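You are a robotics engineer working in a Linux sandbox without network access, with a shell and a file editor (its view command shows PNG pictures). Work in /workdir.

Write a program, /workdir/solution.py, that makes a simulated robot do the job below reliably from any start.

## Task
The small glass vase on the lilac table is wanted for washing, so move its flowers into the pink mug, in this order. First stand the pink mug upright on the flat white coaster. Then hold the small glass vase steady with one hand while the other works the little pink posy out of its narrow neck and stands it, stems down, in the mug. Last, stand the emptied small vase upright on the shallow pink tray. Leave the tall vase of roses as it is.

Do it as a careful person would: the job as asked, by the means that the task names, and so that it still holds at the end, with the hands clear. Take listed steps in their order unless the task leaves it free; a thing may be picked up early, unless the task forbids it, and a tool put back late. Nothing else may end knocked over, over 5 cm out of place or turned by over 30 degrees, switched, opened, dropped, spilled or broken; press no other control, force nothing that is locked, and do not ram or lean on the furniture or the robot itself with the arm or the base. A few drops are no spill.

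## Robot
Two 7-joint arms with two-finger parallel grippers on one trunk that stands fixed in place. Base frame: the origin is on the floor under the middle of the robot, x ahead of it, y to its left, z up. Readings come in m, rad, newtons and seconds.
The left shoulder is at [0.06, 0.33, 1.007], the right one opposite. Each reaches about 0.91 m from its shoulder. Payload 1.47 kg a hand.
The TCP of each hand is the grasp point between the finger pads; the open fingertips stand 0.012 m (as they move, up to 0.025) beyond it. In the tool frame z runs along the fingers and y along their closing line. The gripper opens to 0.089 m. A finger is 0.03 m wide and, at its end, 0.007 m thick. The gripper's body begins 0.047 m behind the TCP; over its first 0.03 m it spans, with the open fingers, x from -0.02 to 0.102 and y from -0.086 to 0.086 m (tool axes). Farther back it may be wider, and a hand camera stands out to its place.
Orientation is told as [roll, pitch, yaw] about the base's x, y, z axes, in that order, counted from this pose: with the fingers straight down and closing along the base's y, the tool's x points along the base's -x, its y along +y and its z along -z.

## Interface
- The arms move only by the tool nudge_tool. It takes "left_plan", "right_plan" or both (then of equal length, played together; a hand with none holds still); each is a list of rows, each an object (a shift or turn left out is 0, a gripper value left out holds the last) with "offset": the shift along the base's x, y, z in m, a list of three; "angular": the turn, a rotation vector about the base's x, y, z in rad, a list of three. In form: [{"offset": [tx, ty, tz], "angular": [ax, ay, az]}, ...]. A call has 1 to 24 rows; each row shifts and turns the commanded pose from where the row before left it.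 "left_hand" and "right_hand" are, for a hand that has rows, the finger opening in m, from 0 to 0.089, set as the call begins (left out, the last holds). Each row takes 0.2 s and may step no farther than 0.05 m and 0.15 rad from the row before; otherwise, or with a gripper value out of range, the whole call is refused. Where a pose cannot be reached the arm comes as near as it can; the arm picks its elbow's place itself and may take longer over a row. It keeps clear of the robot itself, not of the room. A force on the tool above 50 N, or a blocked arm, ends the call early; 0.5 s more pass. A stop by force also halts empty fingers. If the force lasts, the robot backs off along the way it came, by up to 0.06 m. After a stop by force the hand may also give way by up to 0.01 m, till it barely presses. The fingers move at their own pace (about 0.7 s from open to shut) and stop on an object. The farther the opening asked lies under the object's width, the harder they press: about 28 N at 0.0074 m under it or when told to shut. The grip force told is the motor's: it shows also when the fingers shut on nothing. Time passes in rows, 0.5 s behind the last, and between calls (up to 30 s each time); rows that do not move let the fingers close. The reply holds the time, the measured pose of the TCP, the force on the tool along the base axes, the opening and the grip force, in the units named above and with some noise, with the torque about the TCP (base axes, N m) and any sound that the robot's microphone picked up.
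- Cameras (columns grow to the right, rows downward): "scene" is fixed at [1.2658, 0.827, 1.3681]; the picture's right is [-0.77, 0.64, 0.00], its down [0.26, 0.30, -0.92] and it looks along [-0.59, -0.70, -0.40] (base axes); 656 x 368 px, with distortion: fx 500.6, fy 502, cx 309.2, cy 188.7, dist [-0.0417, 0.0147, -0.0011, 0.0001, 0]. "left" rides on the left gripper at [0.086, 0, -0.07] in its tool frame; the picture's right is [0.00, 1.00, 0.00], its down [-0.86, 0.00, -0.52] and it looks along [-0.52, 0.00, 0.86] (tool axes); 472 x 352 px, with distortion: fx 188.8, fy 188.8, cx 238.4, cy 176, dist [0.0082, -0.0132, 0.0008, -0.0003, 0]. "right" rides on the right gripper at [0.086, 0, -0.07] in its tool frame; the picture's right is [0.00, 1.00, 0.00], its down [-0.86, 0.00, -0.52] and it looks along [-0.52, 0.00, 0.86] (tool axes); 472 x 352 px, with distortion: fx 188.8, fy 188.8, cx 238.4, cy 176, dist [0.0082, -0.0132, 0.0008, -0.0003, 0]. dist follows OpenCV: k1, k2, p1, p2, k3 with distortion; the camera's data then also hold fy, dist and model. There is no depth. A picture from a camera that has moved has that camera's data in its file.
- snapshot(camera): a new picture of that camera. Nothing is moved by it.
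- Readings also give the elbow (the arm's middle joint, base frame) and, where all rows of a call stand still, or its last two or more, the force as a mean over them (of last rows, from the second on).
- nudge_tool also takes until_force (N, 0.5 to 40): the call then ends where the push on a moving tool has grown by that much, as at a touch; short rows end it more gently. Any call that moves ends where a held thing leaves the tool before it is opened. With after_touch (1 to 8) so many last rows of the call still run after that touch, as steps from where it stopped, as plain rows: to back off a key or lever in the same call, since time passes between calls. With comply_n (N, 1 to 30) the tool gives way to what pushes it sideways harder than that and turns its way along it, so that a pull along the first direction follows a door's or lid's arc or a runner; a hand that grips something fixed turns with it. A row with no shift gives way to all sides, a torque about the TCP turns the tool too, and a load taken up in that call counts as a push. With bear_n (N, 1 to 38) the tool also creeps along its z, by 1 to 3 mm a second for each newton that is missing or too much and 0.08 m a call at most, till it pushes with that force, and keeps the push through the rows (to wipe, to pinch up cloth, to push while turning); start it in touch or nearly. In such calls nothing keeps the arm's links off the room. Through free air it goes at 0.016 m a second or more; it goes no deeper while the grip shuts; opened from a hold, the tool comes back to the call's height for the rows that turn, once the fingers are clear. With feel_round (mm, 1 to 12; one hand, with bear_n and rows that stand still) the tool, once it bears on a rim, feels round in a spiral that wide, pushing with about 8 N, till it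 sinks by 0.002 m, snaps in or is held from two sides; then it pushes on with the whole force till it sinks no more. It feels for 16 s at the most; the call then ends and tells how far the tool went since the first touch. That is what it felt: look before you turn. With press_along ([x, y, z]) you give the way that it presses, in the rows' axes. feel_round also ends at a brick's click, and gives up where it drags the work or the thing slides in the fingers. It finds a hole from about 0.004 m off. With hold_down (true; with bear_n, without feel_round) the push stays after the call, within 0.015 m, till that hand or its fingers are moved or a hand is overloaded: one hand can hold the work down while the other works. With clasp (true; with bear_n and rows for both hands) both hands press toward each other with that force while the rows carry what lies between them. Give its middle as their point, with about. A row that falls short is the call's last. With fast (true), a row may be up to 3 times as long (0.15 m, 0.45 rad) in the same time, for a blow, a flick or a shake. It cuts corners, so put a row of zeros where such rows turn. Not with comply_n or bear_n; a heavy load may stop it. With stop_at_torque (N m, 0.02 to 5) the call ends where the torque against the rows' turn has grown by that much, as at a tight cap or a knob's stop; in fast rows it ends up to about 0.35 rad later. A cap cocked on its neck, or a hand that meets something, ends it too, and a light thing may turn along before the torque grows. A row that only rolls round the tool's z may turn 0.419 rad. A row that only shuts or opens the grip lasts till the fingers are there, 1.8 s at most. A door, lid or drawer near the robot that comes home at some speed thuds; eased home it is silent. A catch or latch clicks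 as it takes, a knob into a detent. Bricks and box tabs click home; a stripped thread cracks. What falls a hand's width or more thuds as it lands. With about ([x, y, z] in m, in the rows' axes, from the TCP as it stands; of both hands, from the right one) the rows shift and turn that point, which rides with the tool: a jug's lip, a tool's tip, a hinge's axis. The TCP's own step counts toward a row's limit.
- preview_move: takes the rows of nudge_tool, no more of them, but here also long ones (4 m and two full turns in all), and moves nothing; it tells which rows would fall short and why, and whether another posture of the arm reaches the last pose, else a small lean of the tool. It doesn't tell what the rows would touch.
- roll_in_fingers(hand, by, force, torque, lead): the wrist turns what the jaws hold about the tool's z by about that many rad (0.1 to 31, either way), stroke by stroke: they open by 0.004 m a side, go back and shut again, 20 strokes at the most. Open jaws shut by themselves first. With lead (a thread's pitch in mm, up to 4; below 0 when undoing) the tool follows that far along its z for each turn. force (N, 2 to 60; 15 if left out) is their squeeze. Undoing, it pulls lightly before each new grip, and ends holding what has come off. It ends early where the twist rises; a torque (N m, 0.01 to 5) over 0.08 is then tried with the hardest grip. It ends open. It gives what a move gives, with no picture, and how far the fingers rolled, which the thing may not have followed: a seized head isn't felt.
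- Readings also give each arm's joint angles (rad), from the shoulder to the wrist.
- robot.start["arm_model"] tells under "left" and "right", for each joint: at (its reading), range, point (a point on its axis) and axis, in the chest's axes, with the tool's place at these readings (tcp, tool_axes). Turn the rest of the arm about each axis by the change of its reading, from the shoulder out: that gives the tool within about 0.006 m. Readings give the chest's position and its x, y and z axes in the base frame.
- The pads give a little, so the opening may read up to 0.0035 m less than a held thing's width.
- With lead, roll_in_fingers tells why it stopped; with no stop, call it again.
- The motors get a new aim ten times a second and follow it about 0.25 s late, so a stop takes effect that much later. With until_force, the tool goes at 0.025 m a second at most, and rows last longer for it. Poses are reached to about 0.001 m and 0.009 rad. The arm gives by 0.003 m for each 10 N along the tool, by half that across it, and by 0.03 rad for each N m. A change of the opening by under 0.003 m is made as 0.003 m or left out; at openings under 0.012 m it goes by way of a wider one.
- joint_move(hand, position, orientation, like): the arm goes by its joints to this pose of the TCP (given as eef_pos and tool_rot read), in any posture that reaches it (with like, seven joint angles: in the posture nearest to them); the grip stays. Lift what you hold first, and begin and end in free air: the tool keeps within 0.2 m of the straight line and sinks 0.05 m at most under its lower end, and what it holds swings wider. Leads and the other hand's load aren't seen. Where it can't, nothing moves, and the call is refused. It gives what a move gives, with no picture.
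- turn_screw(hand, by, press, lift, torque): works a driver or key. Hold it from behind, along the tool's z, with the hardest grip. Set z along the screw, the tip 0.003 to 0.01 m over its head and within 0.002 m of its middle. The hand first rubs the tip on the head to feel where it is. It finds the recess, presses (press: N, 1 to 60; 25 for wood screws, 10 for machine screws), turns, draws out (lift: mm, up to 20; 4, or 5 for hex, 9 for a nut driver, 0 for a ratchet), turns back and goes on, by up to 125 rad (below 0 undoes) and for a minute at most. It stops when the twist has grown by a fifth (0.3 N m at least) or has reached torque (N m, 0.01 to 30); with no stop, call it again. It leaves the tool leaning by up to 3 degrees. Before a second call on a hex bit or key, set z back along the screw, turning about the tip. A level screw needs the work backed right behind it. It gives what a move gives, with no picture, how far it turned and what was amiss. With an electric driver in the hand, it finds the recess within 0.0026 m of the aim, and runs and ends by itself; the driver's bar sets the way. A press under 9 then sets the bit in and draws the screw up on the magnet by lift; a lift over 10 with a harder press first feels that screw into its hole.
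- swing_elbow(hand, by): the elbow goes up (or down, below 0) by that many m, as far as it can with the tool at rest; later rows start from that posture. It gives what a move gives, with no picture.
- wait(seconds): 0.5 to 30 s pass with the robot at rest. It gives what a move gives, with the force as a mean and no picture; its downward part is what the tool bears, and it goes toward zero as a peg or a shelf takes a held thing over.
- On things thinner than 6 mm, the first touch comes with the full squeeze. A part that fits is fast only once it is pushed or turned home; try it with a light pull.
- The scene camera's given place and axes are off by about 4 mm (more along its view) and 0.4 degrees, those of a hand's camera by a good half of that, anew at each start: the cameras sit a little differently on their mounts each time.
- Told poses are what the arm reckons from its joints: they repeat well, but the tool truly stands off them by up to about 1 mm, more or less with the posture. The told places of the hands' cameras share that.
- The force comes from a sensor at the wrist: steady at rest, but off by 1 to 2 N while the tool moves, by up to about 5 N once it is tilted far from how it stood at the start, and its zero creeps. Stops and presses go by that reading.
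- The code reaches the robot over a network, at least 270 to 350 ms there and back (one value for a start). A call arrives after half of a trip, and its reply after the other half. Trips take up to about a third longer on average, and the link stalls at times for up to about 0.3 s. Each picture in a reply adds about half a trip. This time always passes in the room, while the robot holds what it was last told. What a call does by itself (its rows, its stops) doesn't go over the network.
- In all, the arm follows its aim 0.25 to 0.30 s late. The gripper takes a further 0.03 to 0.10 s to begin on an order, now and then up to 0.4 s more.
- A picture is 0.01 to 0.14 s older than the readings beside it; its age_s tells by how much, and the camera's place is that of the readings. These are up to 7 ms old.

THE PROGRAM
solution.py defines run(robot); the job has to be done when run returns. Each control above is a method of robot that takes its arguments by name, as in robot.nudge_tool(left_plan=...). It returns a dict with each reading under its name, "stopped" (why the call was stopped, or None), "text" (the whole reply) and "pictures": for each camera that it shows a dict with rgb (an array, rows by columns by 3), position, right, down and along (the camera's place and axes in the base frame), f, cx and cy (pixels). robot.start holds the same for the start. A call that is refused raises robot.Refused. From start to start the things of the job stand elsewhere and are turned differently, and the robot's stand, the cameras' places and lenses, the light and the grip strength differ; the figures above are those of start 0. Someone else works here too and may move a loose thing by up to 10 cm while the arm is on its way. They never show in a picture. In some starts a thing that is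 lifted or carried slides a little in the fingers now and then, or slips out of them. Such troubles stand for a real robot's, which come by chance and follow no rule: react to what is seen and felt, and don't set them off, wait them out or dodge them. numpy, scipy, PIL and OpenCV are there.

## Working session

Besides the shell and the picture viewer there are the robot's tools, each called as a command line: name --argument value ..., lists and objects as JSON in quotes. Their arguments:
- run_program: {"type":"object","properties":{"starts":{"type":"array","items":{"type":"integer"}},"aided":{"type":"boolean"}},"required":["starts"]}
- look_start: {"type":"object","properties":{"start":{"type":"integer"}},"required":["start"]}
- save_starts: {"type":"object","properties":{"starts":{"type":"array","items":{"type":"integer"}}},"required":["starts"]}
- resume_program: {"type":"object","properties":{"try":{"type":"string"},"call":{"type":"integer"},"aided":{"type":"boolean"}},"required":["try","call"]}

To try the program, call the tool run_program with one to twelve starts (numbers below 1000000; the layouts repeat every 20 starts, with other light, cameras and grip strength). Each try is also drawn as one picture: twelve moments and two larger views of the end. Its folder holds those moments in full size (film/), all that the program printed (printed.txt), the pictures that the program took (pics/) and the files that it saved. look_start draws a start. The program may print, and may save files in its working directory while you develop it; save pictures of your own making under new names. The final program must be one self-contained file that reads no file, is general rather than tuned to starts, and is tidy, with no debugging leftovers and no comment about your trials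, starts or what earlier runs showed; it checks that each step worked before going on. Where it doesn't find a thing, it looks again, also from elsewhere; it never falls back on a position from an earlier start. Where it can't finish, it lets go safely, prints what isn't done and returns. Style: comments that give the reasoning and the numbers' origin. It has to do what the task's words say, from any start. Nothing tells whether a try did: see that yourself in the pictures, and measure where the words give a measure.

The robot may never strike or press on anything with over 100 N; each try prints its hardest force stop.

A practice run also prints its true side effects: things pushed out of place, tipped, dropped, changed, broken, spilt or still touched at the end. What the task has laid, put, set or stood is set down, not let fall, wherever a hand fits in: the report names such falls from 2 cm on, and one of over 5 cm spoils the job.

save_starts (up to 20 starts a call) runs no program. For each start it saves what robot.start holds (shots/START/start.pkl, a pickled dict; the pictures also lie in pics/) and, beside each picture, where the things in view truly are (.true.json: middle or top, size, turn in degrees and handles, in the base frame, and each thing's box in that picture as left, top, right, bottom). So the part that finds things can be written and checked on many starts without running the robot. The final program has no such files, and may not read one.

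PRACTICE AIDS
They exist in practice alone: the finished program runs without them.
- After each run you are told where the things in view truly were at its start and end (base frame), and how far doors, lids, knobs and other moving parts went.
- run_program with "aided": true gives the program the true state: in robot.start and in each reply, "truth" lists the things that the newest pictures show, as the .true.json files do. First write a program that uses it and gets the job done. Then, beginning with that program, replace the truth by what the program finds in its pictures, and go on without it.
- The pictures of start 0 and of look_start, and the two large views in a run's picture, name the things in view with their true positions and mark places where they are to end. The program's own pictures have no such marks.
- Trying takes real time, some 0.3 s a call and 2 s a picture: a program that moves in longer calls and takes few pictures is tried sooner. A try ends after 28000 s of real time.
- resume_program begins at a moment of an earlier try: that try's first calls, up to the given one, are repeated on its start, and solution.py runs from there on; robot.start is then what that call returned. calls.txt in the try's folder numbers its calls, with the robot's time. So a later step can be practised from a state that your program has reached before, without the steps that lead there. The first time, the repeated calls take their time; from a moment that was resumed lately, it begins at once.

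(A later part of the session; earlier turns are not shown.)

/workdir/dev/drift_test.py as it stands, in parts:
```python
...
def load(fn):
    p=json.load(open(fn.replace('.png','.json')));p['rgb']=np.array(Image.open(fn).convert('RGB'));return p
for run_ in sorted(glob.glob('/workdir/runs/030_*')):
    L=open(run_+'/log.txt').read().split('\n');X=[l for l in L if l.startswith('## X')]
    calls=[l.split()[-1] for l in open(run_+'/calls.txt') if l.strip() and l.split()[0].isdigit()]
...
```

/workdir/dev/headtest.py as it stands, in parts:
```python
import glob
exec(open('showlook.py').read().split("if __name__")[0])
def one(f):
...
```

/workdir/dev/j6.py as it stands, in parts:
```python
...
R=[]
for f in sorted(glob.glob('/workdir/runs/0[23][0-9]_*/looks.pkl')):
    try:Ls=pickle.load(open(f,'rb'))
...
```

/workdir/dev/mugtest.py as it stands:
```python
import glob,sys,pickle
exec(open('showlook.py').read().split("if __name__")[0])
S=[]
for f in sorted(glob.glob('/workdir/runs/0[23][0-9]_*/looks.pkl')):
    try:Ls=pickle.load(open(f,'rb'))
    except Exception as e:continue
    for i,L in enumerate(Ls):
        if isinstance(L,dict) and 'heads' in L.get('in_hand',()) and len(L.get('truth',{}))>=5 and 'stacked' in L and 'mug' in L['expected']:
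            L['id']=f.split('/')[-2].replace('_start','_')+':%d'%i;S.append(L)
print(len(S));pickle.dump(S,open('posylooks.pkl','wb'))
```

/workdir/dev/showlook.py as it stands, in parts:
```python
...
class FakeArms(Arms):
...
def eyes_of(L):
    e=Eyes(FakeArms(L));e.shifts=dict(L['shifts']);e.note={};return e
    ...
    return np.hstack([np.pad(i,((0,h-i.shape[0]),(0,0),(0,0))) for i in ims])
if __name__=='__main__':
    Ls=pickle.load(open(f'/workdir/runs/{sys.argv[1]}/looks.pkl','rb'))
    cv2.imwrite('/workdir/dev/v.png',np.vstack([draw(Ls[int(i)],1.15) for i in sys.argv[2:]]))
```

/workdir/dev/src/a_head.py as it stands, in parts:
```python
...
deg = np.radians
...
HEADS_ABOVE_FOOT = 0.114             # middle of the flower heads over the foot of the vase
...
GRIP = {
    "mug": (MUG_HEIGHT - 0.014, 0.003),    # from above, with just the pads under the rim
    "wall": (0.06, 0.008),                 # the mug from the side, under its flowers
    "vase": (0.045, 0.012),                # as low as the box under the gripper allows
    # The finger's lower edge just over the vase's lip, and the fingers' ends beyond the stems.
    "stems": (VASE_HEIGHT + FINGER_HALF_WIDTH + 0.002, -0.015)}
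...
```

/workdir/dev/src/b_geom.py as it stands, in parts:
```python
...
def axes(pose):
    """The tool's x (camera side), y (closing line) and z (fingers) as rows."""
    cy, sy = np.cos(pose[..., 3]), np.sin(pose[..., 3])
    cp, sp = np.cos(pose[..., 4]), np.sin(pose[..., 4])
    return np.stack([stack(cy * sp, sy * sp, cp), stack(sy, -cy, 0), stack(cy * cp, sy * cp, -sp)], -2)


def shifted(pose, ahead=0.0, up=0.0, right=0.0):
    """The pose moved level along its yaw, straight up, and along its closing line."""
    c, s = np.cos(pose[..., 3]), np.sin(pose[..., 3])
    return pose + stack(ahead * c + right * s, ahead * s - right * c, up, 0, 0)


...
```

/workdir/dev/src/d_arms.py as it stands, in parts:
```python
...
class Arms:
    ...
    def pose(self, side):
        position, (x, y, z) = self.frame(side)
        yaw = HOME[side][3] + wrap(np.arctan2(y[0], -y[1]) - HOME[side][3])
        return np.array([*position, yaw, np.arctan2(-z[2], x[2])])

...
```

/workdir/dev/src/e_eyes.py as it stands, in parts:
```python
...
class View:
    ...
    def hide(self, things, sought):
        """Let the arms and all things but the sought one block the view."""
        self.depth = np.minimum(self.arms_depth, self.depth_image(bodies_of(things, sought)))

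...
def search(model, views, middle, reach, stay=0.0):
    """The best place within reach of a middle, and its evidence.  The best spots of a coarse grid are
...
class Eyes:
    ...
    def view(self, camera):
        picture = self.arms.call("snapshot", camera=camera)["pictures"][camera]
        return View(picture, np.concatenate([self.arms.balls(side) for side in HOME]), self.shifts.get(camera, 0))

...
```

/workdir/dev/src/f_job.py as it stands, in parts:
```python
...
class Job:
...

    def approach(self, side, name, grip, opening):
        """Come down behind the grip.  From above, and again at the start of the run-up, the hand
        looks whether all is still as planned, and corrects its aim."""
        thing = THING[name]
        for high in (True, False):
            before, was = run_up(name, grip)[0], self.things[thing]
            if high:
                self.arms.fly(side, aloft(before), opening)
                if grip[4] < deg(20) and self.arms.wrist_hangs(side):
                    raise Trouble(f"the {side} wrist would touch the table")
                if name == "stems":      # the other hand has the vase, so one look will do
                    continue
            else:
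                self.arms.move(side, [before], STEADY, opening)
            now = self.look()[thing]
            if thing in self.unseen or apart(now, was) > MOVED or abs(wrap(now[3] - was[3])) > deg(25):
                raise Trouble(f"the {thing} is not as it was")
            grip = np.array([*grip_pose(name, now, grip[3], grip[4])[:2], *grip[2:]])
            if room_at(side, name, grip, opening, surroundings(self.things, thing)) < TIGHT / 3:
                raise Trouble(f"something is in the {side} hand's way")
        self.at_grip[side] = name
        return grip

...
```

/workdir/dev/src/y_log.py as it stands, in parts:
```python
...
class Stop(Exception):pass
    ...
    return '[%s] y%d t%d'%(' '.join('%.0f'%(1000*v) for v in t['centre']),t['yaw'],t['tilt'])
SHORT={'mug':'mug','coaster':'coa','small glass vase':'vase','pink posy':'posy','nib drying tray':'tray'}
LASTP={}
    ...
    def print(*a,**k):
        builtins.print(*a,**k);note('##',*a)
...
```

View /workdir/runs/038_start110/film.png

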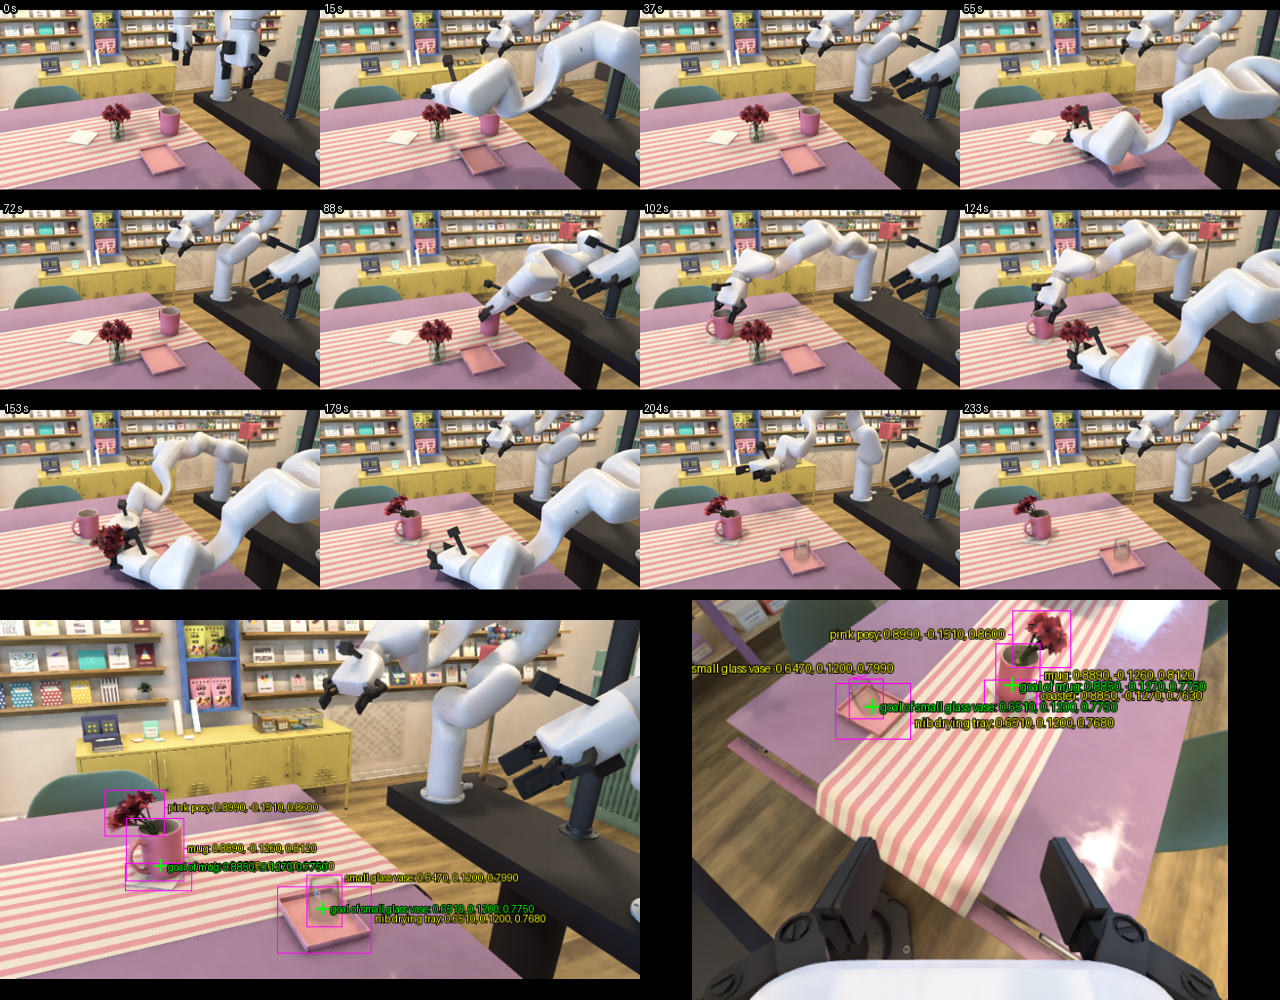

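```bash
cd /workdir/dev; export OMP_NUM_THREADS=1; cat > pinchstat.py <<'E'
import glob,re
exec(open('showlook.py').read().split("if __name__")[0])
for d in sorted(glob.glob('/workdir/runs/0[23][0-9]_*')):
    if d.split('/')[-1][:3] not in('028','029','033','035','036','038') and int(d.split('/')[-1][:3])<39:continue
    try:t=open(d+'/log.txt').read();Ls=pickle.load(open(d+'/looks.pkl','rb'))
    except Exception:continue
    g=lambda pat:(re.findall(pat+r'.* o(\d+) .*REL\((.*?)\) t(\d+)',t) or [('','','')])[-1]
    seq=[g(r'pull_posy_out/approach r'),g(r'move_posy/pull_posy_out r'),g('pull_posy_out/fingers r'),g('pull_posy_out/carry r'),g('/straddle r')]
    L=[L for L in Ls if 'vase' in L['in_hand'] and 'heads' not in L['in_hand'] and L['where'][-1]=='approach']
    if not L or not seq[1][0]:continue
    L=L[-1];p=FakeArms(L).pose('right');A=axes(p)[[2,1],:2];h=A@(L['got'].get('heads',L['got']['vase'])-L['got']['vase'])[:2]*1000
    rel=(L['truth']['pink posy']['yaw']-np.degrees(p[3]))%360
    print(d.split('/')[-1].replace('_start','_'),'rel%3.0f seen(f%3.0f s%3.0f)'%(rel,*h),' | '.join('o%s %s t%s'%s for s in seq),'END t',(re.findall(r'posy tilt (\d+)',t) or [''])[0])
E
python pinchstat.py; python showlook.py 038_start110 14 15 16
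```

```text
028_45 rel222 seen(f -1 s  1) o62 f79 s1 u-7 t0 | o62 f2 s-4 u-6 t21 | o33 f4 s-1 u-2 t20 | o33 f9 s-1 u-3 t4 | o88 f16 s-11 u-7 t6 END t 6
028_47 rel223 seen(f  3 s -0) o62 f78 s1 u-9 t0 | o62 f-2 s3 u-5 t20 | o35 f5 s-1 u2 t27 | o34 f10 s0 u-0 t7 | o89 f14 s7 u-7 t3 END t 3
028_48 rel233 seen(f 22 s  2) o62 f94 s3 u-4 t21 | o62 f7 s2 u2 t28 | o17 f21 s-0 u11 t41 | o17 f23 s1 u8 t18 | o89 f32 s1 u-8 t5 END t 5
028_54 rel165 seen(f -7 s  6) o62 f76 s3 u-8 t1 | o62 f6 s7 u3 t28 | o34 f6 s1 u2 t28 | o32 f12 s2 u-1 t12 | o89 f15 s-0 u-8 t4 END t 5
029_41 rel224 seen(f -7 s -3) o62 f80 s-2 u-9 t0 | o62 f-2 s4 u-6 t20 | o35 f5 s-0 u2 t27 | o18 f13 s-1 u6 t4 | o88 f19 s-4 u-9 t7 END t 7
029_44 rel188 seen(f -1 s -2) o62 f82 s-1 u-8 t0 | o62 f-1 s-4 u-6 t19 | o33 f3 s1 u-1 t22 | o33 f8 s-1 u-3 t4 | o89 f42 s1 u8 t45 END t 45
029_46 rel203 seen(f-16 s 15) o62 f74 s9 u-9 t21 | o62 f0 s-1 u-10 t21 | o30 f4 s1 u2 t16 | o18 f9 s-0 u7 t5 | o88 f-9 s110 u-23 t165 END t 165
029_50 rel183 seen(f  6 s 11) o62 f76 s3 u-8 t0 | o62 f-3 s2 u-7 t20 | o34 f2 s0 u-1 t23 | o33 f8 s-1 u-3 t6 | o88 f21 s-8 u-7 t3 END t 4
029_51 rel247 seen(f -2 s -0) o62 f80 s2 u-9 t0 | o62 f1 s1 u-9 t22 | o30 f2 s2 u0 t14 | o29 f5 s1 u2 t4 | o89 f8 s-1 u-7 t3 END t 3
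029_52 rel193 seen(f  4 s -2) o62 f80 s0 u-8 t0 | o62 f-0 s-4 u-6 t21 | o33 f4 s-0 u-1 t21 | o32 f8 s-1 u-1 t4 | o89 f22 s5 u-3 t18 END t 3
029_55 rel182 seen(f  1 s  0) o62 f78 s-1 u-8 t0 | o62 f-2 s-3 u-7 t18 | o33 f2 s1 u-1 t22 | o33 f8 s0 u-3 t3 | o89 f11 s17 u2 t3 END t 3
029_56 rel192 seen(f  2 s -1) o62 f80 s2 u-8 t0 | o62 f1 s-4 u-5 t23 | o33 f4 s0 u-1 t22 | o31 f9 s0 u1 t5 | o89 f13 s0 u-8 t5 END t 5
029_60 rel189 seen(f -4 s -2) o62 f81 s-4 u-9 t0 | o62 f2 s-6 u-7 t15 | o34 f4 s-1 u-1 t19 | o33 f9 s-2 u-2 t3 | o89 f9 s15 u-4 t1 END t 4
029_63 rel237 seen(f -4 s -0) o62 f78 s5 u-8 t0 | o62 f-3 s7 u-5 t21 | o24 f5 s3 u10 t22 | o17 f8 s2 u9 t6 | o88 f5 s-15 u2 t4 END t 5
033_64 rel242 seen(f -2 s -0) o62 f79 s2 u-8 t0 | o62 f3 s5 u0 t26 | o30 f5 s-0 u4 t25 | o27 f9 s-1 u2 t7 | o89 f16 s-2 u-8 t4 END t 4
033_66 rel189 seen(f-10 s 11) o62 f78 s1 u-10 t0 | o62 f2 s-2 u-5 t22 | o33 f4 s0 u-2 t22 | o33 f10 s-1 u-4 t4 | o89 f16 s13 u2 t5 END t 3
033_70 rel228 seen(f -5 s  3) o61 f77 s1 u-8 t0 | o62 f-1 s4 u-5 t20 | o37 f6 s-4 u-0 t26 | o18 f13 s-3 u5 t4 | o89 f35 s15 u18 t43 END t 44
033_71 rel249 seen(f -6 s -1) o62 f79 s1 u-9 t0 | o62 f1 s1 u-7 t23 | o24 f3 s3 u6 t17 | o18 f6 s-0 u6 t2 | o89 f28 s2 u-9 t3 END t 4
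033_73 rel224 seen(f -8 s  1) o62 f77 s2 u-11 t0 | o62 f-1 s4 u-4 t21 | o16 f6 s-0 u14 t25 | o16 f7 s-0 u12 t7 | o89 f4 s-17 u3 t3 END t 3
033_75 rel177 seen(f  0 s  2) o62 f79 s-0 u-8 t1 | o62 f2 s-2 u-6 t20 | o33 f3 s0 u-1 t20 | o33 f9 s-1 u-2 t3 | o89 f17 s6 u-8 t6 END t 3
033_77 rel210 seen(f -8 s -5) o62 f76 s-0 u-8 t1 | o62 f-2 s1 u-8 t18 | o33 f2 s2 u-1 t23 | o33 f8 s0 u-2 t4 | o  t END t 20
033_78 rel182 seen(f  2 s -1) o62 f82 s-3 u-8 t1 | o62 f-0 s-4 u-7 t19 | o42 f2 s0 u-2 t20 | o33 f10 s-2 u-3 t1 | o89 f11 s17 u2 t5 END t 5
033_83 rel236 seen(f -1 s  1) o62 f77 s4 u-8 t0 | o62 f-2 s5 u-3 t23 | o17 f5 s0 u11 t18 | o16 f5 s0 u9 t5 | o89 f2 s-19 u2 t5 END t 5
035_82 rel183 seen(f  1 s -0) o62 f83 s-3 u-8 t0 | o62 f1 s-1 u-7 t17 | o33 f4 s1 u-1 t19 | o33 f9 s-1 u-3 t4 | o89 f10 s18 u3 t5 END t 5
035_84 rel160 seen(f -5 s  1) o62 f80 s5 u-8 t0 | o62 f-3 s2 u-8 t19 | o34 f2 s1 u-1 t23 | o33 f7 s0 u-3 t4 | o88 f10 s20 u3 t6 END t 7
035_86 rel189 seen(f  0 s -4) o62 f79 s-2 u-9 t1 | o62 f-3 s-3 u-6 t18 | o33 f2 s1 u0 t24 | o33 f9 s-1 u-2 t5 | o89 f12 s9 u-7 t4 END t 4
035_89 rel207 seen(f-18 s -0) o62 f71 s-11 u-10 t21 | o62 f-4 s6 u-7 t16 | o33 f2 s1 u-0 t24 | o32 f8 s1 u-1 t7 | o89 f12 s9 u-8 t3 END t 4
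036_80 rel178 seen(f  3 s  4) o62 f76 s-1 u-8 t0 | o62 f-2 s-4 u-6 t20 | o33 f3 s-0 u1 t23 | o32 f7 s-2 u-1 t4 | o89 f11 s17 u3 t5 END t 3
036_90 rel192 seen(f -8 s -3) o62 f77 s8 u-8 t0 | o62 f2 s-9 u-6 t19 | o33 f4 s-0 u-2 t18 | o33 f10 s-3 u-4 t1 | o89 f8 s19 u7 t23 END t 167
036_91 rel210 seen(f  3 s -0) o62 f79 s7 u-9 t0 | o62 f9 s-0 u2 t29 | o33 f9 s-0 u4 t29 | o30 f15 s-1 u-1 t9 | o89 f27 s5 u-7 t3 END t 3
036_93 rel224 seen(f -4 s  2) o62 f80 s5 u-8 t0 | o62 f0 s8 u-1 t25 | o35 f6 s0 u3 t29 | o32 f12 s-1 u2 t9 | o88 f15 s11 u-7 t4 END t 3
036_94 rel241 seen(f  3 s -1) o62 f75 s3 u-8 t1 | o62 f2 s1 u-6 t23 | o25 f7 s3 u7 t22 | o18 f10 s-0 u7 t4 | o89 f16 s1 u-7 t4 END t 4
036_95 rel178 seen(f  2 s -0) o62 f83 s-1 u-8 t0 | o62 f-3 s-0 u-8 t18 | o33 f2 s1 u-1 t23 | o33 f8 s-1 u-3 t3 | o89 f11 s17 u3 t5 END t 5
036_97 rel186 seen(f  3 s  0) o62 f76 s4 u-7 t0 | o62 f3 s-5 u-6 t19 | o34 f5 s0 u-1 t21 | o33 f11 s-1 u-3 t3 | o88 f10 s19 u1 t5 END t 5
036_99 rel171 seen(f -1 s -2) o62 f77 s1 u-9 t0 | o62 f-3 s1 u-7 t20 | o43 f1 s1 u-1 t22 | o33 f9 s0 u-3 t5 | o89 f12 s12 u-7 t4 END t 4
038_103 rel246 seen(f  8 s  4) o62 f80 s5 u-8 t0 | o62 f1 s3 u-6 t24 | o30 f2 s2 u1 t18 | o18 f8 s0 u6 t3 | o89 f7 s13 u1 t1 END t 1
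038_110 rel199 seen(f  8 s 31) o62 f86 s12 u-6 t23 | o62 f7 s5 u0 t31 | o17 f23 s-0 u7 t41 | o16 f25 s0 u5 t22 | o89 f35 s16 u11 t49 END t 49
038_114 rel219 seen(f -8 s -2) o62 f80 s3 u-7 t0 | o62 f-3 s8 u-3 t22 | o36 f5 s1 u3 t28 | o34 f11 s1 u-1 t8 | o89 f11 s-6 u-6 t8 END t 6
038_81 rel230 seen(f  3 s  0) o62 f82 s0 u-7 t0 | o62 f2 s7 u-1 t26 | o36 f6 s-0 u1 t24 | o35 f11 s2 u-1 t7 | o88 f18 s-0 u-7 t5 END t 5
038_85 rel228 seen(f -7 s -8) o62 f81 s-2 u-10 t0 | o62 f2 s-4 u-4 t22 | o33 f4 s0 u-0 t22 | o33 f9 s-1 u-2 t4 | o89 f14 s19 u2 t7 END t 7
038_87 rel223 seen(f -4 s -6) o62 f76 s4 u-8 t0 | o62 f-4 s4 u-5 t20 | o16 f5 s-0 u13 t26 | o16 f7 s-0 u11 t7 | o89 f5 s-19 u4 t5 END t 4
038_88 rel248 seen(f -0 s  2) o62 f77 s-0 u-9 t0 | o62 f2 s4 u-3 t26 | o26 f8 s3 u7 t29 | o22 f12 s2 u6 t8 | o89 f9 s14 u1 t6 END t 6
038_92 rel195 seen(f -1 s -1) o62 f78 s3 u-9 t0 | o62 f-2 s-2 u-5 t21 | o34 f2 s0 u-2 t22 | o33 f6 s-1 u-3 t7 | o89 f19 s5 u-1 t15 END t 5
038_96 rel221 seen(f -3 s -1) o62 f81 s1 u-8 t0 | o62 f1 s5 u-3 t21 | o29 f3 s3 u1 t18 | o23 f7 s0 u5 t4 | o88 f6 s-1 u-7 t5 END t 3
038_98 rel247 seen(f -6 s  1) o62 f83 s2 u-9 t0 | o62 f-0 s-1 u-11 t21 | o29 f3 s-0 u2 t17 | o18 f6 s-1 u6 t5 | o89 f30 s1 u-9 t4 END t 4
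```

View /workdir/dev/v.png

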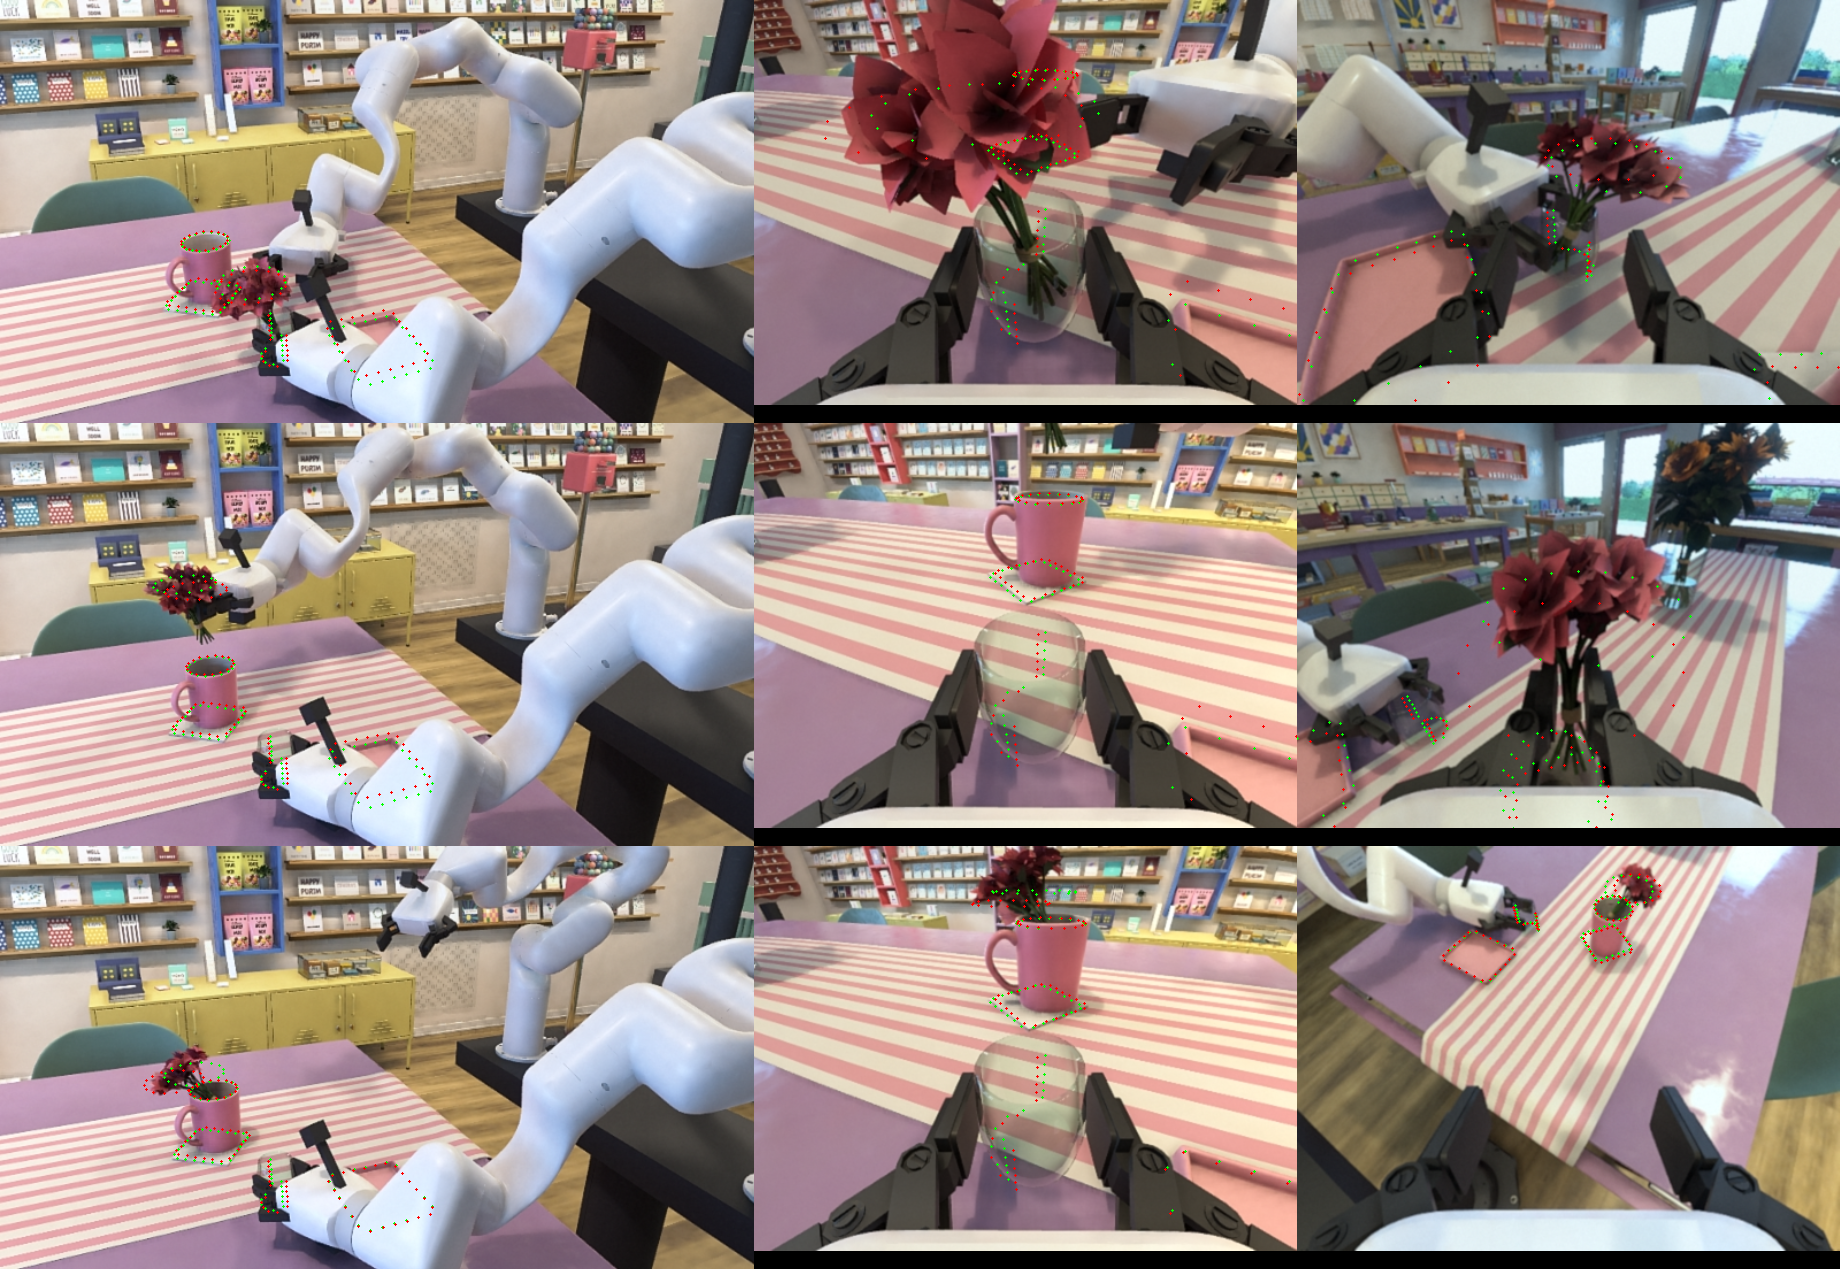

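```bash
cd /workdir/dev; export OMP_NUM_THREADS=1; cat > relstat.py <<'E'
import glob,re,sys,numpy as np
rows=[]
for d in sorted(glob.glob('/workdir/runs/0[2-9][0-9]_*')):
    n=int(d.split('/')[-1][:3])
    if n not in(28,29,33,35,36,38) and n<39:continue
    if len(sys.argv)>1 and n<int(sys.argv[1]):continue
    try:t=open(d+'/log.txt').read().split('\n')
    except Exception:continue
    mug=posy=None;seq=[];prev=None
    for l in t:
        a=re.search(r' mug\[(\S+) (\S+) (\S+)\] y(\S+) t(\d+)',l);b=re.search(r' posy\[(\S+) (\S+) (\S+)\] y(\S+) t(\d+)',l)
        if a:mug=np.array(a.groups(),float);r=np.radians(mug[3]);mug[:2]-=19*np.array([np.cos(r),np.sin(r)])
        if b:posy=np.array(b.groups(),float)
        m=re.match(r'\d+ \d+s (\S+) r \((\S+) (\S+) (\S+) y(\S+) p\S+\) o(\d+).*REL\(f(\S+) s(\S+) u(\S+)\) t(\d+)',l)
        if m and mug is not None:
            p=np.array(m.groups()[1:],float);y=np.radians(p[3]);A=np.array([[np.cos(y),np.sin(y)],[np.sin(y),-np.cos(y)]])
            h=A@(p[:2]-mug[:2]);cur=(h,h+p[5:7],p[2]+p[7],p[8],p[4],(posy[3]-p[3])%360)
            if re.search('(stand_posy_in_mug|release_posy)/',m[1]) and p[2]<890:
                if 'carry' in m[1]:seq=[cur]
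                else:seq.append(cur)
    if len(seq)>2:
        e=(re.findall(r'posy tilt (\d+)','\n'.join(t)) or ['-1'])[0]
        rows.append((seq[0][1][0],'%-8s rel%3.0f hand(%3.0f %3.0f) '%(d.split('/')[-1].replace('_start','_'),seq[0][5],*seq[0][0])+' | '.join('o%2.0f(%3.0f %3.0f z%3.0f t%2.0f)'%(s[4],*s[1],s[2],s[3]) for s in seq[:4])+' END '+e+' <<<'*(int(e)>12)))
for r in sorted(rows):print(r[1])
E
python relstat.py; sed -n '/pull_posy_out\/carry/,/go_home/p' /workdir/runs/029_start46/log.txt | cut -c1-220
```

```text
029_46   rel271 hand(-23  -2) o18(-14  -2 z886 t 2) | o54(-17  12 z884 t 3) | o88(-33 107 z826 t166) | o88(-33 108 z826 t165) END 165 <<<
033_66   rel152 hand(-23   4) o33(-13   3 z872 t 2) | o55( -6  11 z868 t 9) | o89(-11  26 z876 t10) | o89( -7  17 z851 t 5) END 3
038_85   rel153 hand(-22   2) o32(-13   2 z875 t 5) | o55( -6  10 z868 t 8) | o89(-11  23 z875 t 7) | o89( -8  21 z851 t 7) END 7
029_52   rel153 hand(-22   2) o32(-13   1 z875 t 4) | o55(-10   4 z867 t 8) | o89(-10   7 z860 t10) | o89( -2   4 z847 t18) END 3
035_89   rel153 hand(-22   2) o32(-13   2 z876 t 4) | o55( -8   6 z868 t 7) | o89(-10  18 z874 t 4) | o89(-10  12 z840 t 3) END 4
033_64   rel270 hand(-23   8) o26(-13   7 z880 t 3) | o55(-18   4 z875 t 5) | o89(-19  13 z869 t13) | o89(-12   7 z841 t 4) END 4
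035_86   rel151 hand(-22   3) o33(-13   2 z874 t 4) | o55( -9   6 z867 t 8) | o89(-11  19 z873 t 2) | o89( -9  11 z843 t 4) END 4
038_103  rel262 hand(-21  -1) o18(-13  -1 z884 t 1) | o55(-16  -3 z874 t 5) | o89(-15  14 z871 t15) | o89(-15  12 z851 t 1) END 1
033_83   rel202 hand(-19  -1) o16(-13   0 z887 t 5) | o55(-17  -6 z874 t 3) | o89(-17 -23 z879 t11) | o89(-17 -19 z852 t 5) END 5
038_96   rel270 hand(-19   2) o23(-12   2 z882 t 4) | o54( -9  -4 z874 t 7) | o89(-13   2 z868 t 3) | o88(-12   1 z842 t 5) END 3
035_84   rel151 hand(-19   1) o33(-12   1 z874 t 5) | o54( -5   8 z868 t 8) | o88(-10  23 z876 t 7) | o88(-10  22 z852 t 6) END 7
033_75   rel152 hand(-21  -6) o33(-12  -7 z875 t 2) | o54( -9  -5 z867 t 9) | o89( -8   2 z860 t12) | o89( -4   0 z841 t 6) END 3
033_71   rel285 hand(-17  -4) o18(-12  -3 z883 t 1) | o55( -5  -5 z865 t 9) | o89( 11  -2 z839 t 3) | o89( 12  -2 z839 t 3) END 4
036_80   rel151 hand(-20   5) o32(-12   4 z875 t 4) | o55( -8  10 z867 t 7) | o89( -9  25 z875 t 6) | o89(-10  22 z852 t 5) END 3
038_92   rel151 hand(-18  -3) o33(-12  -3 z875 t 6) | o55( -8   1 z866 t 9) | o89( -9  13 z869 t 3) | o89(  1   1 z848 t15) END 5
029_51   rel284 hand(-18   9) o28(-12  10 z878 t 4) | o55(-13   4 z873 t 5) | o89(-11   7 z851 t 4) | o89(-10   6 z850 t 5) END 3
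029_44   rel150 hand(-19   6) o33(-11   5 z875 t 4) | o55( -7  13 z870 t 2) | o89(-10  28 z879 t13) | o89( -8  26 z876 t13) END 45 <<<
036_90   rel152 hand(-21  19) o33(-11  17 z873 t 1) | o55(-10  24 z874 t 6) | o89(-17  37 z887 t28) | o89(-16  37 z885 t30) END 167 <<<
029_41   rel180 hand(-24   6) o18(-11   5 z884 t 4) | o56( -2  10 z868 t14) | o88( -3  15 z871 t13) | o88( -6  -5 z841 t 7) END 7
038_87   rel202 hand(-18   4) o16(-11   4 z888 t 7) | o55(-15  -3 z872 t 4) | o88(-15 -20 z876 t11) | o89(-14 -17 z852 t 5) END 4
033_73   rel201 hand(-18  -1) o16(-11  -1 z888 t 6) | o54(-14  -7 z873 t 3) | o89(-16 -24 z877 t10) | o89(-12 -18 z853 t 3) END 3
036_95   rel151 hand(-19   1) o33(-11   0 z874 t 3) | o55( -6  10 z868 t 7) | o89( -8  26 z876 t 8) | o89(-10  23 z852 t 5) END 5
033_70   rel188 hand(-23   7) o18(-10   4 z883 t 3) | o54(-16   6 z873 t 5) | o89( 10  25 z867 t44) | o89(  9  24 z866 t43) END 44 <<<
028_45   rel152 hand(-19  -2) o33(-10  -3 z874 t 4) | o54( -8   0 z867 t 9) | o89( -8 -10 z858 t 5) | o88( -3 -14 z842 t 6) END 6
028_47   rel203 hand(-20   4) o34(-10   4 z877 t 7) | o54(-11   3 z874 t 8) | o89(-12  14 z870 t 3) | o89( -6  11 z842 t 3) END 3
036_99   rel151 hand(-18  -2) o33(-10  -2 z874 t 5) | o55( -8   2 z865 t 9) | o88( -8  16 z869 t 1) | o89( -7  11 z842 t 4) END 4
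036_93   rel201 hand(-22   3) o31(-10   1 z879 t11) | o54(-10   1 z873 t10) | o89(-15  13 z871 t 3) | o88( -6  14 z841 t 4) END 3
029_60   rel152 hand(-17   1) o33( -9  -1 z874 t 3) | o55( -7   5 z868 t 8) | o89( -7  18 z873 t 2) | o89( -7  17 z845 t 1) END 4
038_81   rel204 hand(-19  -1) o35( -9  -0 z875 t 8) | o54(-10  -1 z873 t 8) | o88(  0  -3 z842 t 5) | o88( -1  -2 z842 t 5) END 5
033_78   rel152 hand(-20   4) o33( -9   2 z874 t 1) | o55( -6  10 z867 t 5) | o89( -9  27 z875 t 9) | o89( -9  21 z852 t 5) END 5
038_114  rel204 hand(-19   1) o34( -8   2 z877 t 8) | o55( -9  -1 z874 t 7) | o89(-15 -12 z873 t 9) | o89( -8  -5 z842 t 8) END 6
038_88   rel277 hand(-20   4) o22( -8   6 z883 t 7) | o55(-10   4 z874 t 5) | o89(-12  19 z872 t14) | o89(-12  19 z850 t 6) END 6
036_97   rel153 hand(-19   3) o33( -8   1 z874 t 2) | o54( -7   9 z868 t 6) | o88( -9  24 z876 t 7) | o88( -9  22 z852 t 5) END 5
038_98   rel278 hand(-14   2) o18( -8   0 z883 t 4) | o55( -7   0 z872 t 9) | o89( 10  10 z845 t11) | o89( 16   5 z839 t 4) END 4
035_82   rel152 hand(-18   5) o32( -8   6 z874 t 5) | o55( -5  13 z869 t 4) | o89( -8  28 z877 t 9) | o89( -8  23 z851 t 5) END 5
029_55   rel150 hand(-15   3) o33( -7   3 z875 t 3) | o54( -4   7 z868 t 8) | o89( -5  21 z875 t 4) | o89( -4  20 z851 t 3) END 3
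036_94   rel278 hand(-17   3) o18( -7   3 z884 t 4) | o56( -4  -4 z869 t12) | o89( -2   7 z844 t 6) | o89( -2   3 z842 t 4) END 4
029_50   rel150 hand(-14   0) o33( -6   0 z874 t 6) | o54( -4   1 z867 t 9) | o88(  7  -7 z842 t 3) | o88(  7  -7 z842 t 3) END 4
028_54   rel158 hand(-18   3) o29( -5   6 z881 t11) | o55( -5   7 z867 t 8) | o89( -5   7 z860 t 8) | o89( -3   4 z841 t 4) END 5
029_56   rel154 hand(-14   1) o31( -4   1 z878 t 5) | o55( -5   4 z867 t10) | o89( -6  16 z872 t 2) | o89( -3   1 z841 t 5) END 5
036_91   rel184 hand(-18  -1) o30( -3  -2 z877 t 9) | o55(  6   7 z866 t 9) | o89(  9   4 z842 t 4) | o89(  9   4 z841 t 3) END 3
029_63   rel193 hand( -9  -9) o17( -3  -7 z885 t 5) | o54( -4 -15 z872 t 4) | o88( -7 -28 z878 t12) | o88( -2 -24 z850 t 4) END 5
038_110  rel268 hand(-25   7) o15(  2   7 z883 t17) | o55( 11  21 z861 t47) | o89( 12  22 z861 t50) | o89( 11  22 z861 t49) END 49 <<<
028_48   rel194 hand(-20   4) o17(  3   5 z885 t18) | o55( 13   9 z856 t26) | o89( 14   6 z842 t 5) | o89( 13   5 z842 t 5) END 5
97 138s pull_posy_out/carry r (638 69 924 y70 p0) o18 F[0, 2, 0] posy[646 75 931] y-19 t5 REL(f9 s-0 u7) t5
   snap  mug[792 -32 813] y51 t0
   snap  coa[784 -42 763] y45 t0
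look 16  h* -5,1 m 2,-0 v* 3,-2 t 1,11 c 1,0 -10°
101 142s stand_posy_in_mug/carry r (777 -52 956 y50 p-0) o18 F[0, 2, 0] mug[795 -28 813] y51 t0 coa[788 -39 763] y46 t0 posy[788 -49 964] y-38 t3 REL(f9 s0 u8) t3
look 17  h* -4,3 m 3,-1 v* 3,-2 t -1,15 BAD c 3,-0 -11°
105 147s stand_posy_in_mug/carry r (782 -49 876 y50 p-0) o18 F[0, 2, 0] mug[801 -27 813] y52 t0 coa[794 -38 763] y46 t0 posy[793 -46 884] y-38 t3 REL(f9 s0 u8) t3
106 148s stand_posy_in_mug/carry r (776 -59 878 y51 p0) o18 F[0, 2, 0] mug[804 -27 812] y52 t0 posy[786 -56 885] y-38 t2 REL(f9 s0 u8) t2
107 150s stand_posy_in_mug/fingers r (775 -59 877 y51 p0) o54 F[0, 2, 0] coa[798 -39 763] y47 t0 posy[796 -67 884] y-34 t3 REL(f7 s15 u7) t3
108 151s stand_posy_in_mug/fingers r (775 -59 877 y51 p0) o88 F[0, 2, 1] posy[849 -133 826] y153 t166 REL(f-9 s110 u-51) t166
109 154s stand_posy_in_mug/straddle r (776 -59 849 y50 p-0) o88 F[0, 2, 1] REL(f-9 s110 u-23) t165
110 157s stand_posy_in_mug/leave r (715 -132 849 y50 p0) o88 F[0, 2, 0] REL(f86 s109 u-23) t165
111 160s leave/go_home r (430 -270 1040 y32 p36) o88 F[0, 0, 0]
```

```bash
cd /workdir/dev; export OMP_NUM_THREADS=1; python mugtest.py; cat > inhand.py <<'E'
exec(open('showlook.py').read().split("if __name__")[0])
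S=pickle.load(open('posylooks.pkl','rb'));R=[]
for L in S:
    e=eyes_of(L);views=[e.view(c) for c in('scene','left','right')];p=e.arms.pose('right');A=axes(p)[[2,1],:2]
    things=dict(L['got']);t=L['truth']['pink posy'];a=deg(t['yaw'])
    c=A@(np.array(t['centre'][:2])-0.006*np.array([np.cos(a),np.sin(a)])-p[:2])*1000
    for v in views:v.hide(things,'heads')
    ex=shifted(p,ahead=0.008,up=HEADS_ABOVE_FOOT-GRIP['stems'][0]+0.008)[:4]
    q,ev=search('heads',views,ex,0.04,0.01);h=A@(q-p[:4])[:2]*1000
    m=views[2].maps['petals'];rows=m.sum(1)
    R.append((c[0]+0.7*t['tilt'],'%-11s f%3.0f t%2d z%3.0f est(%3.0f %3.0f) ev%.2f share %.3f low %.3f'%(L['id'],c[0],t['tilt'],1000*(t['centre'][2]-p[2]),*h,ev,m.mean(),m[200:].mean())))
for r in sorted(R):print(r[1])
E
python inhand.py | awk 'NR%2==0 || NR>58'
```

```text
68
033_71:15   f  6 t 2 z  5 est( 12 -10) ev1.02 share 0.166 low 0.155
029_51:13   f  5 t 4 z  1 est( 14  -5) ev0.84 share 0.168 low 0.212
033_83:11   f  5 t 5 z  8 est( 17  -5) ev1.30 share 0.106 low 0.085
029_55:17   f  8 t 3 z -3 est( 31   7) ev1.12 share 0.087 low 0.075
033_77:15   f  7 t 4 z -2 est( 17  -9) ev1.93 share 0.086 low 0.074
033_75:17   f  8 t 3 z -2 est( 20 -16) ev1.01 share 0.086 low 0.069
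038_96:12   f  8 t 4 z  5 est( 12  -5) ev1.08 share 0.114 low 0.102
033_77:14   f  8 t 4 z -2 est( 28   2) ev0.98 share 0.085 low 0.074
036_95:16   f  9 t 3 z -3 est( 18 -11) ev1.22 share 0.076 low 0.065
033_75:16   f  9 t 3 z -2 est( 43 -12) ev0.77 share 0.088 low 0.069
038_103:12  f  9 t 3 z  7 est( 16  -5) ev1.09 share 0.113 low 0.103
029_52:17   f  9 t 3 z -1 est( 21  -1) ev0.95 share 0.076 low 0.061
029_44:13   f  8 t 4 z -3 est( 29  -1) ev0.93 share 0.084 low 0.063
033_73:32   f  7 t 6 z 12 est( 27  -6) ev0.85 share 0.086 low 0.033
028_45:9    f  8 t 4 z -3 est( 21 -18) ev1.24 share 0.103 low 0.093
035_86:12   f  9 t 4 z -2 est( 18  -2) ev0.82 share 0.080 low 0.068
038_92:12   f  7 t 7 z -3 est( 24 -21) ev1.17 share 0.092 low 0.072
033_73:31   f  7 t 7 z 11 est( 37  -6) ev1.05 share 0.099 low 0.038
036_97:12   f 11 t 2 z -3 est( 22 -18) ev0.97 share 0.078 low 0.062
036_99:12   f  8 t 5 z -3 est( 36 -23) ev1.13 share 0.097 low 0.082
029_63:9    f  8 t 6 z  9 est( 38 -15) ev1.03 share 0.093 low 0.052
028_45:10   f  9 t 4 z -3 est( 20 -25) ev1.35 share 0.095 low 0.085
033_66:13   f 10 t 4 z -4 est( 11 -20) ev1.07 share 0.091 low 0.067
038_85:8    f  9 t 5 z -2 est( 20 -17) ev1.10 share 0.086 low 0.074
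035_82:12   f  9 t 6 z -3 est( 26 -20) ev1.11 share 0.084 low 0.082
033_64:14   f 10 t 7 z  3 est( 29  -1) ev1.25 share 0.108 low 0.096
033_70:18   f 13 t 3 z  6 est( 44 -20) ev1.10 share 0.084 low 0.044
038_114:16  f 10 t 8 z  0 est( 25  -6) ev1.28 share 0.071 low 0.048
029_41:9    f 13 t 4 z  6 est( 24   0) ev1.06 share 0.068 low 0.037
038_81:14   f 11 t 8 z -1 est( 28 -13) ev1.14 share 0.070 low 0.049
029_41:10   f 14 t 4 z  6 est( 25  -1) ev0.87 share 0.060 low 0.031
038_88:12   f 12 t 8 z  6 est( 35  -5) ev0.90 share 0.102 low 0.079
036_93:8    f 12 t 9 z  1 est( 27  -8) ev1.28 share 0.059 low 0.033
028_54:13   f 12 t12 z -1 est( 15 -13) ev1.11 share 0.072 low 0.040
028_54:14   f 13 t12 z  4 est( 30 -24) ev1.18 share 0.073 low 0.030
036_91:12   f 16 t 9 z -0 est( 41 -16) ev1.03 share 0.067 low 0.043
028_48:18   f 23 t18 z  8 est( 51  -8) ev1.04 share 0.058 low 0.002
028_48:19   f 24 t18 z  8 est( 52  -7) ev1.27 share 0.058 low 0.001
038_110:15  f 25 t22 z  6 est( 56 -12) ev1.13 share 0.056 low 0.002
```

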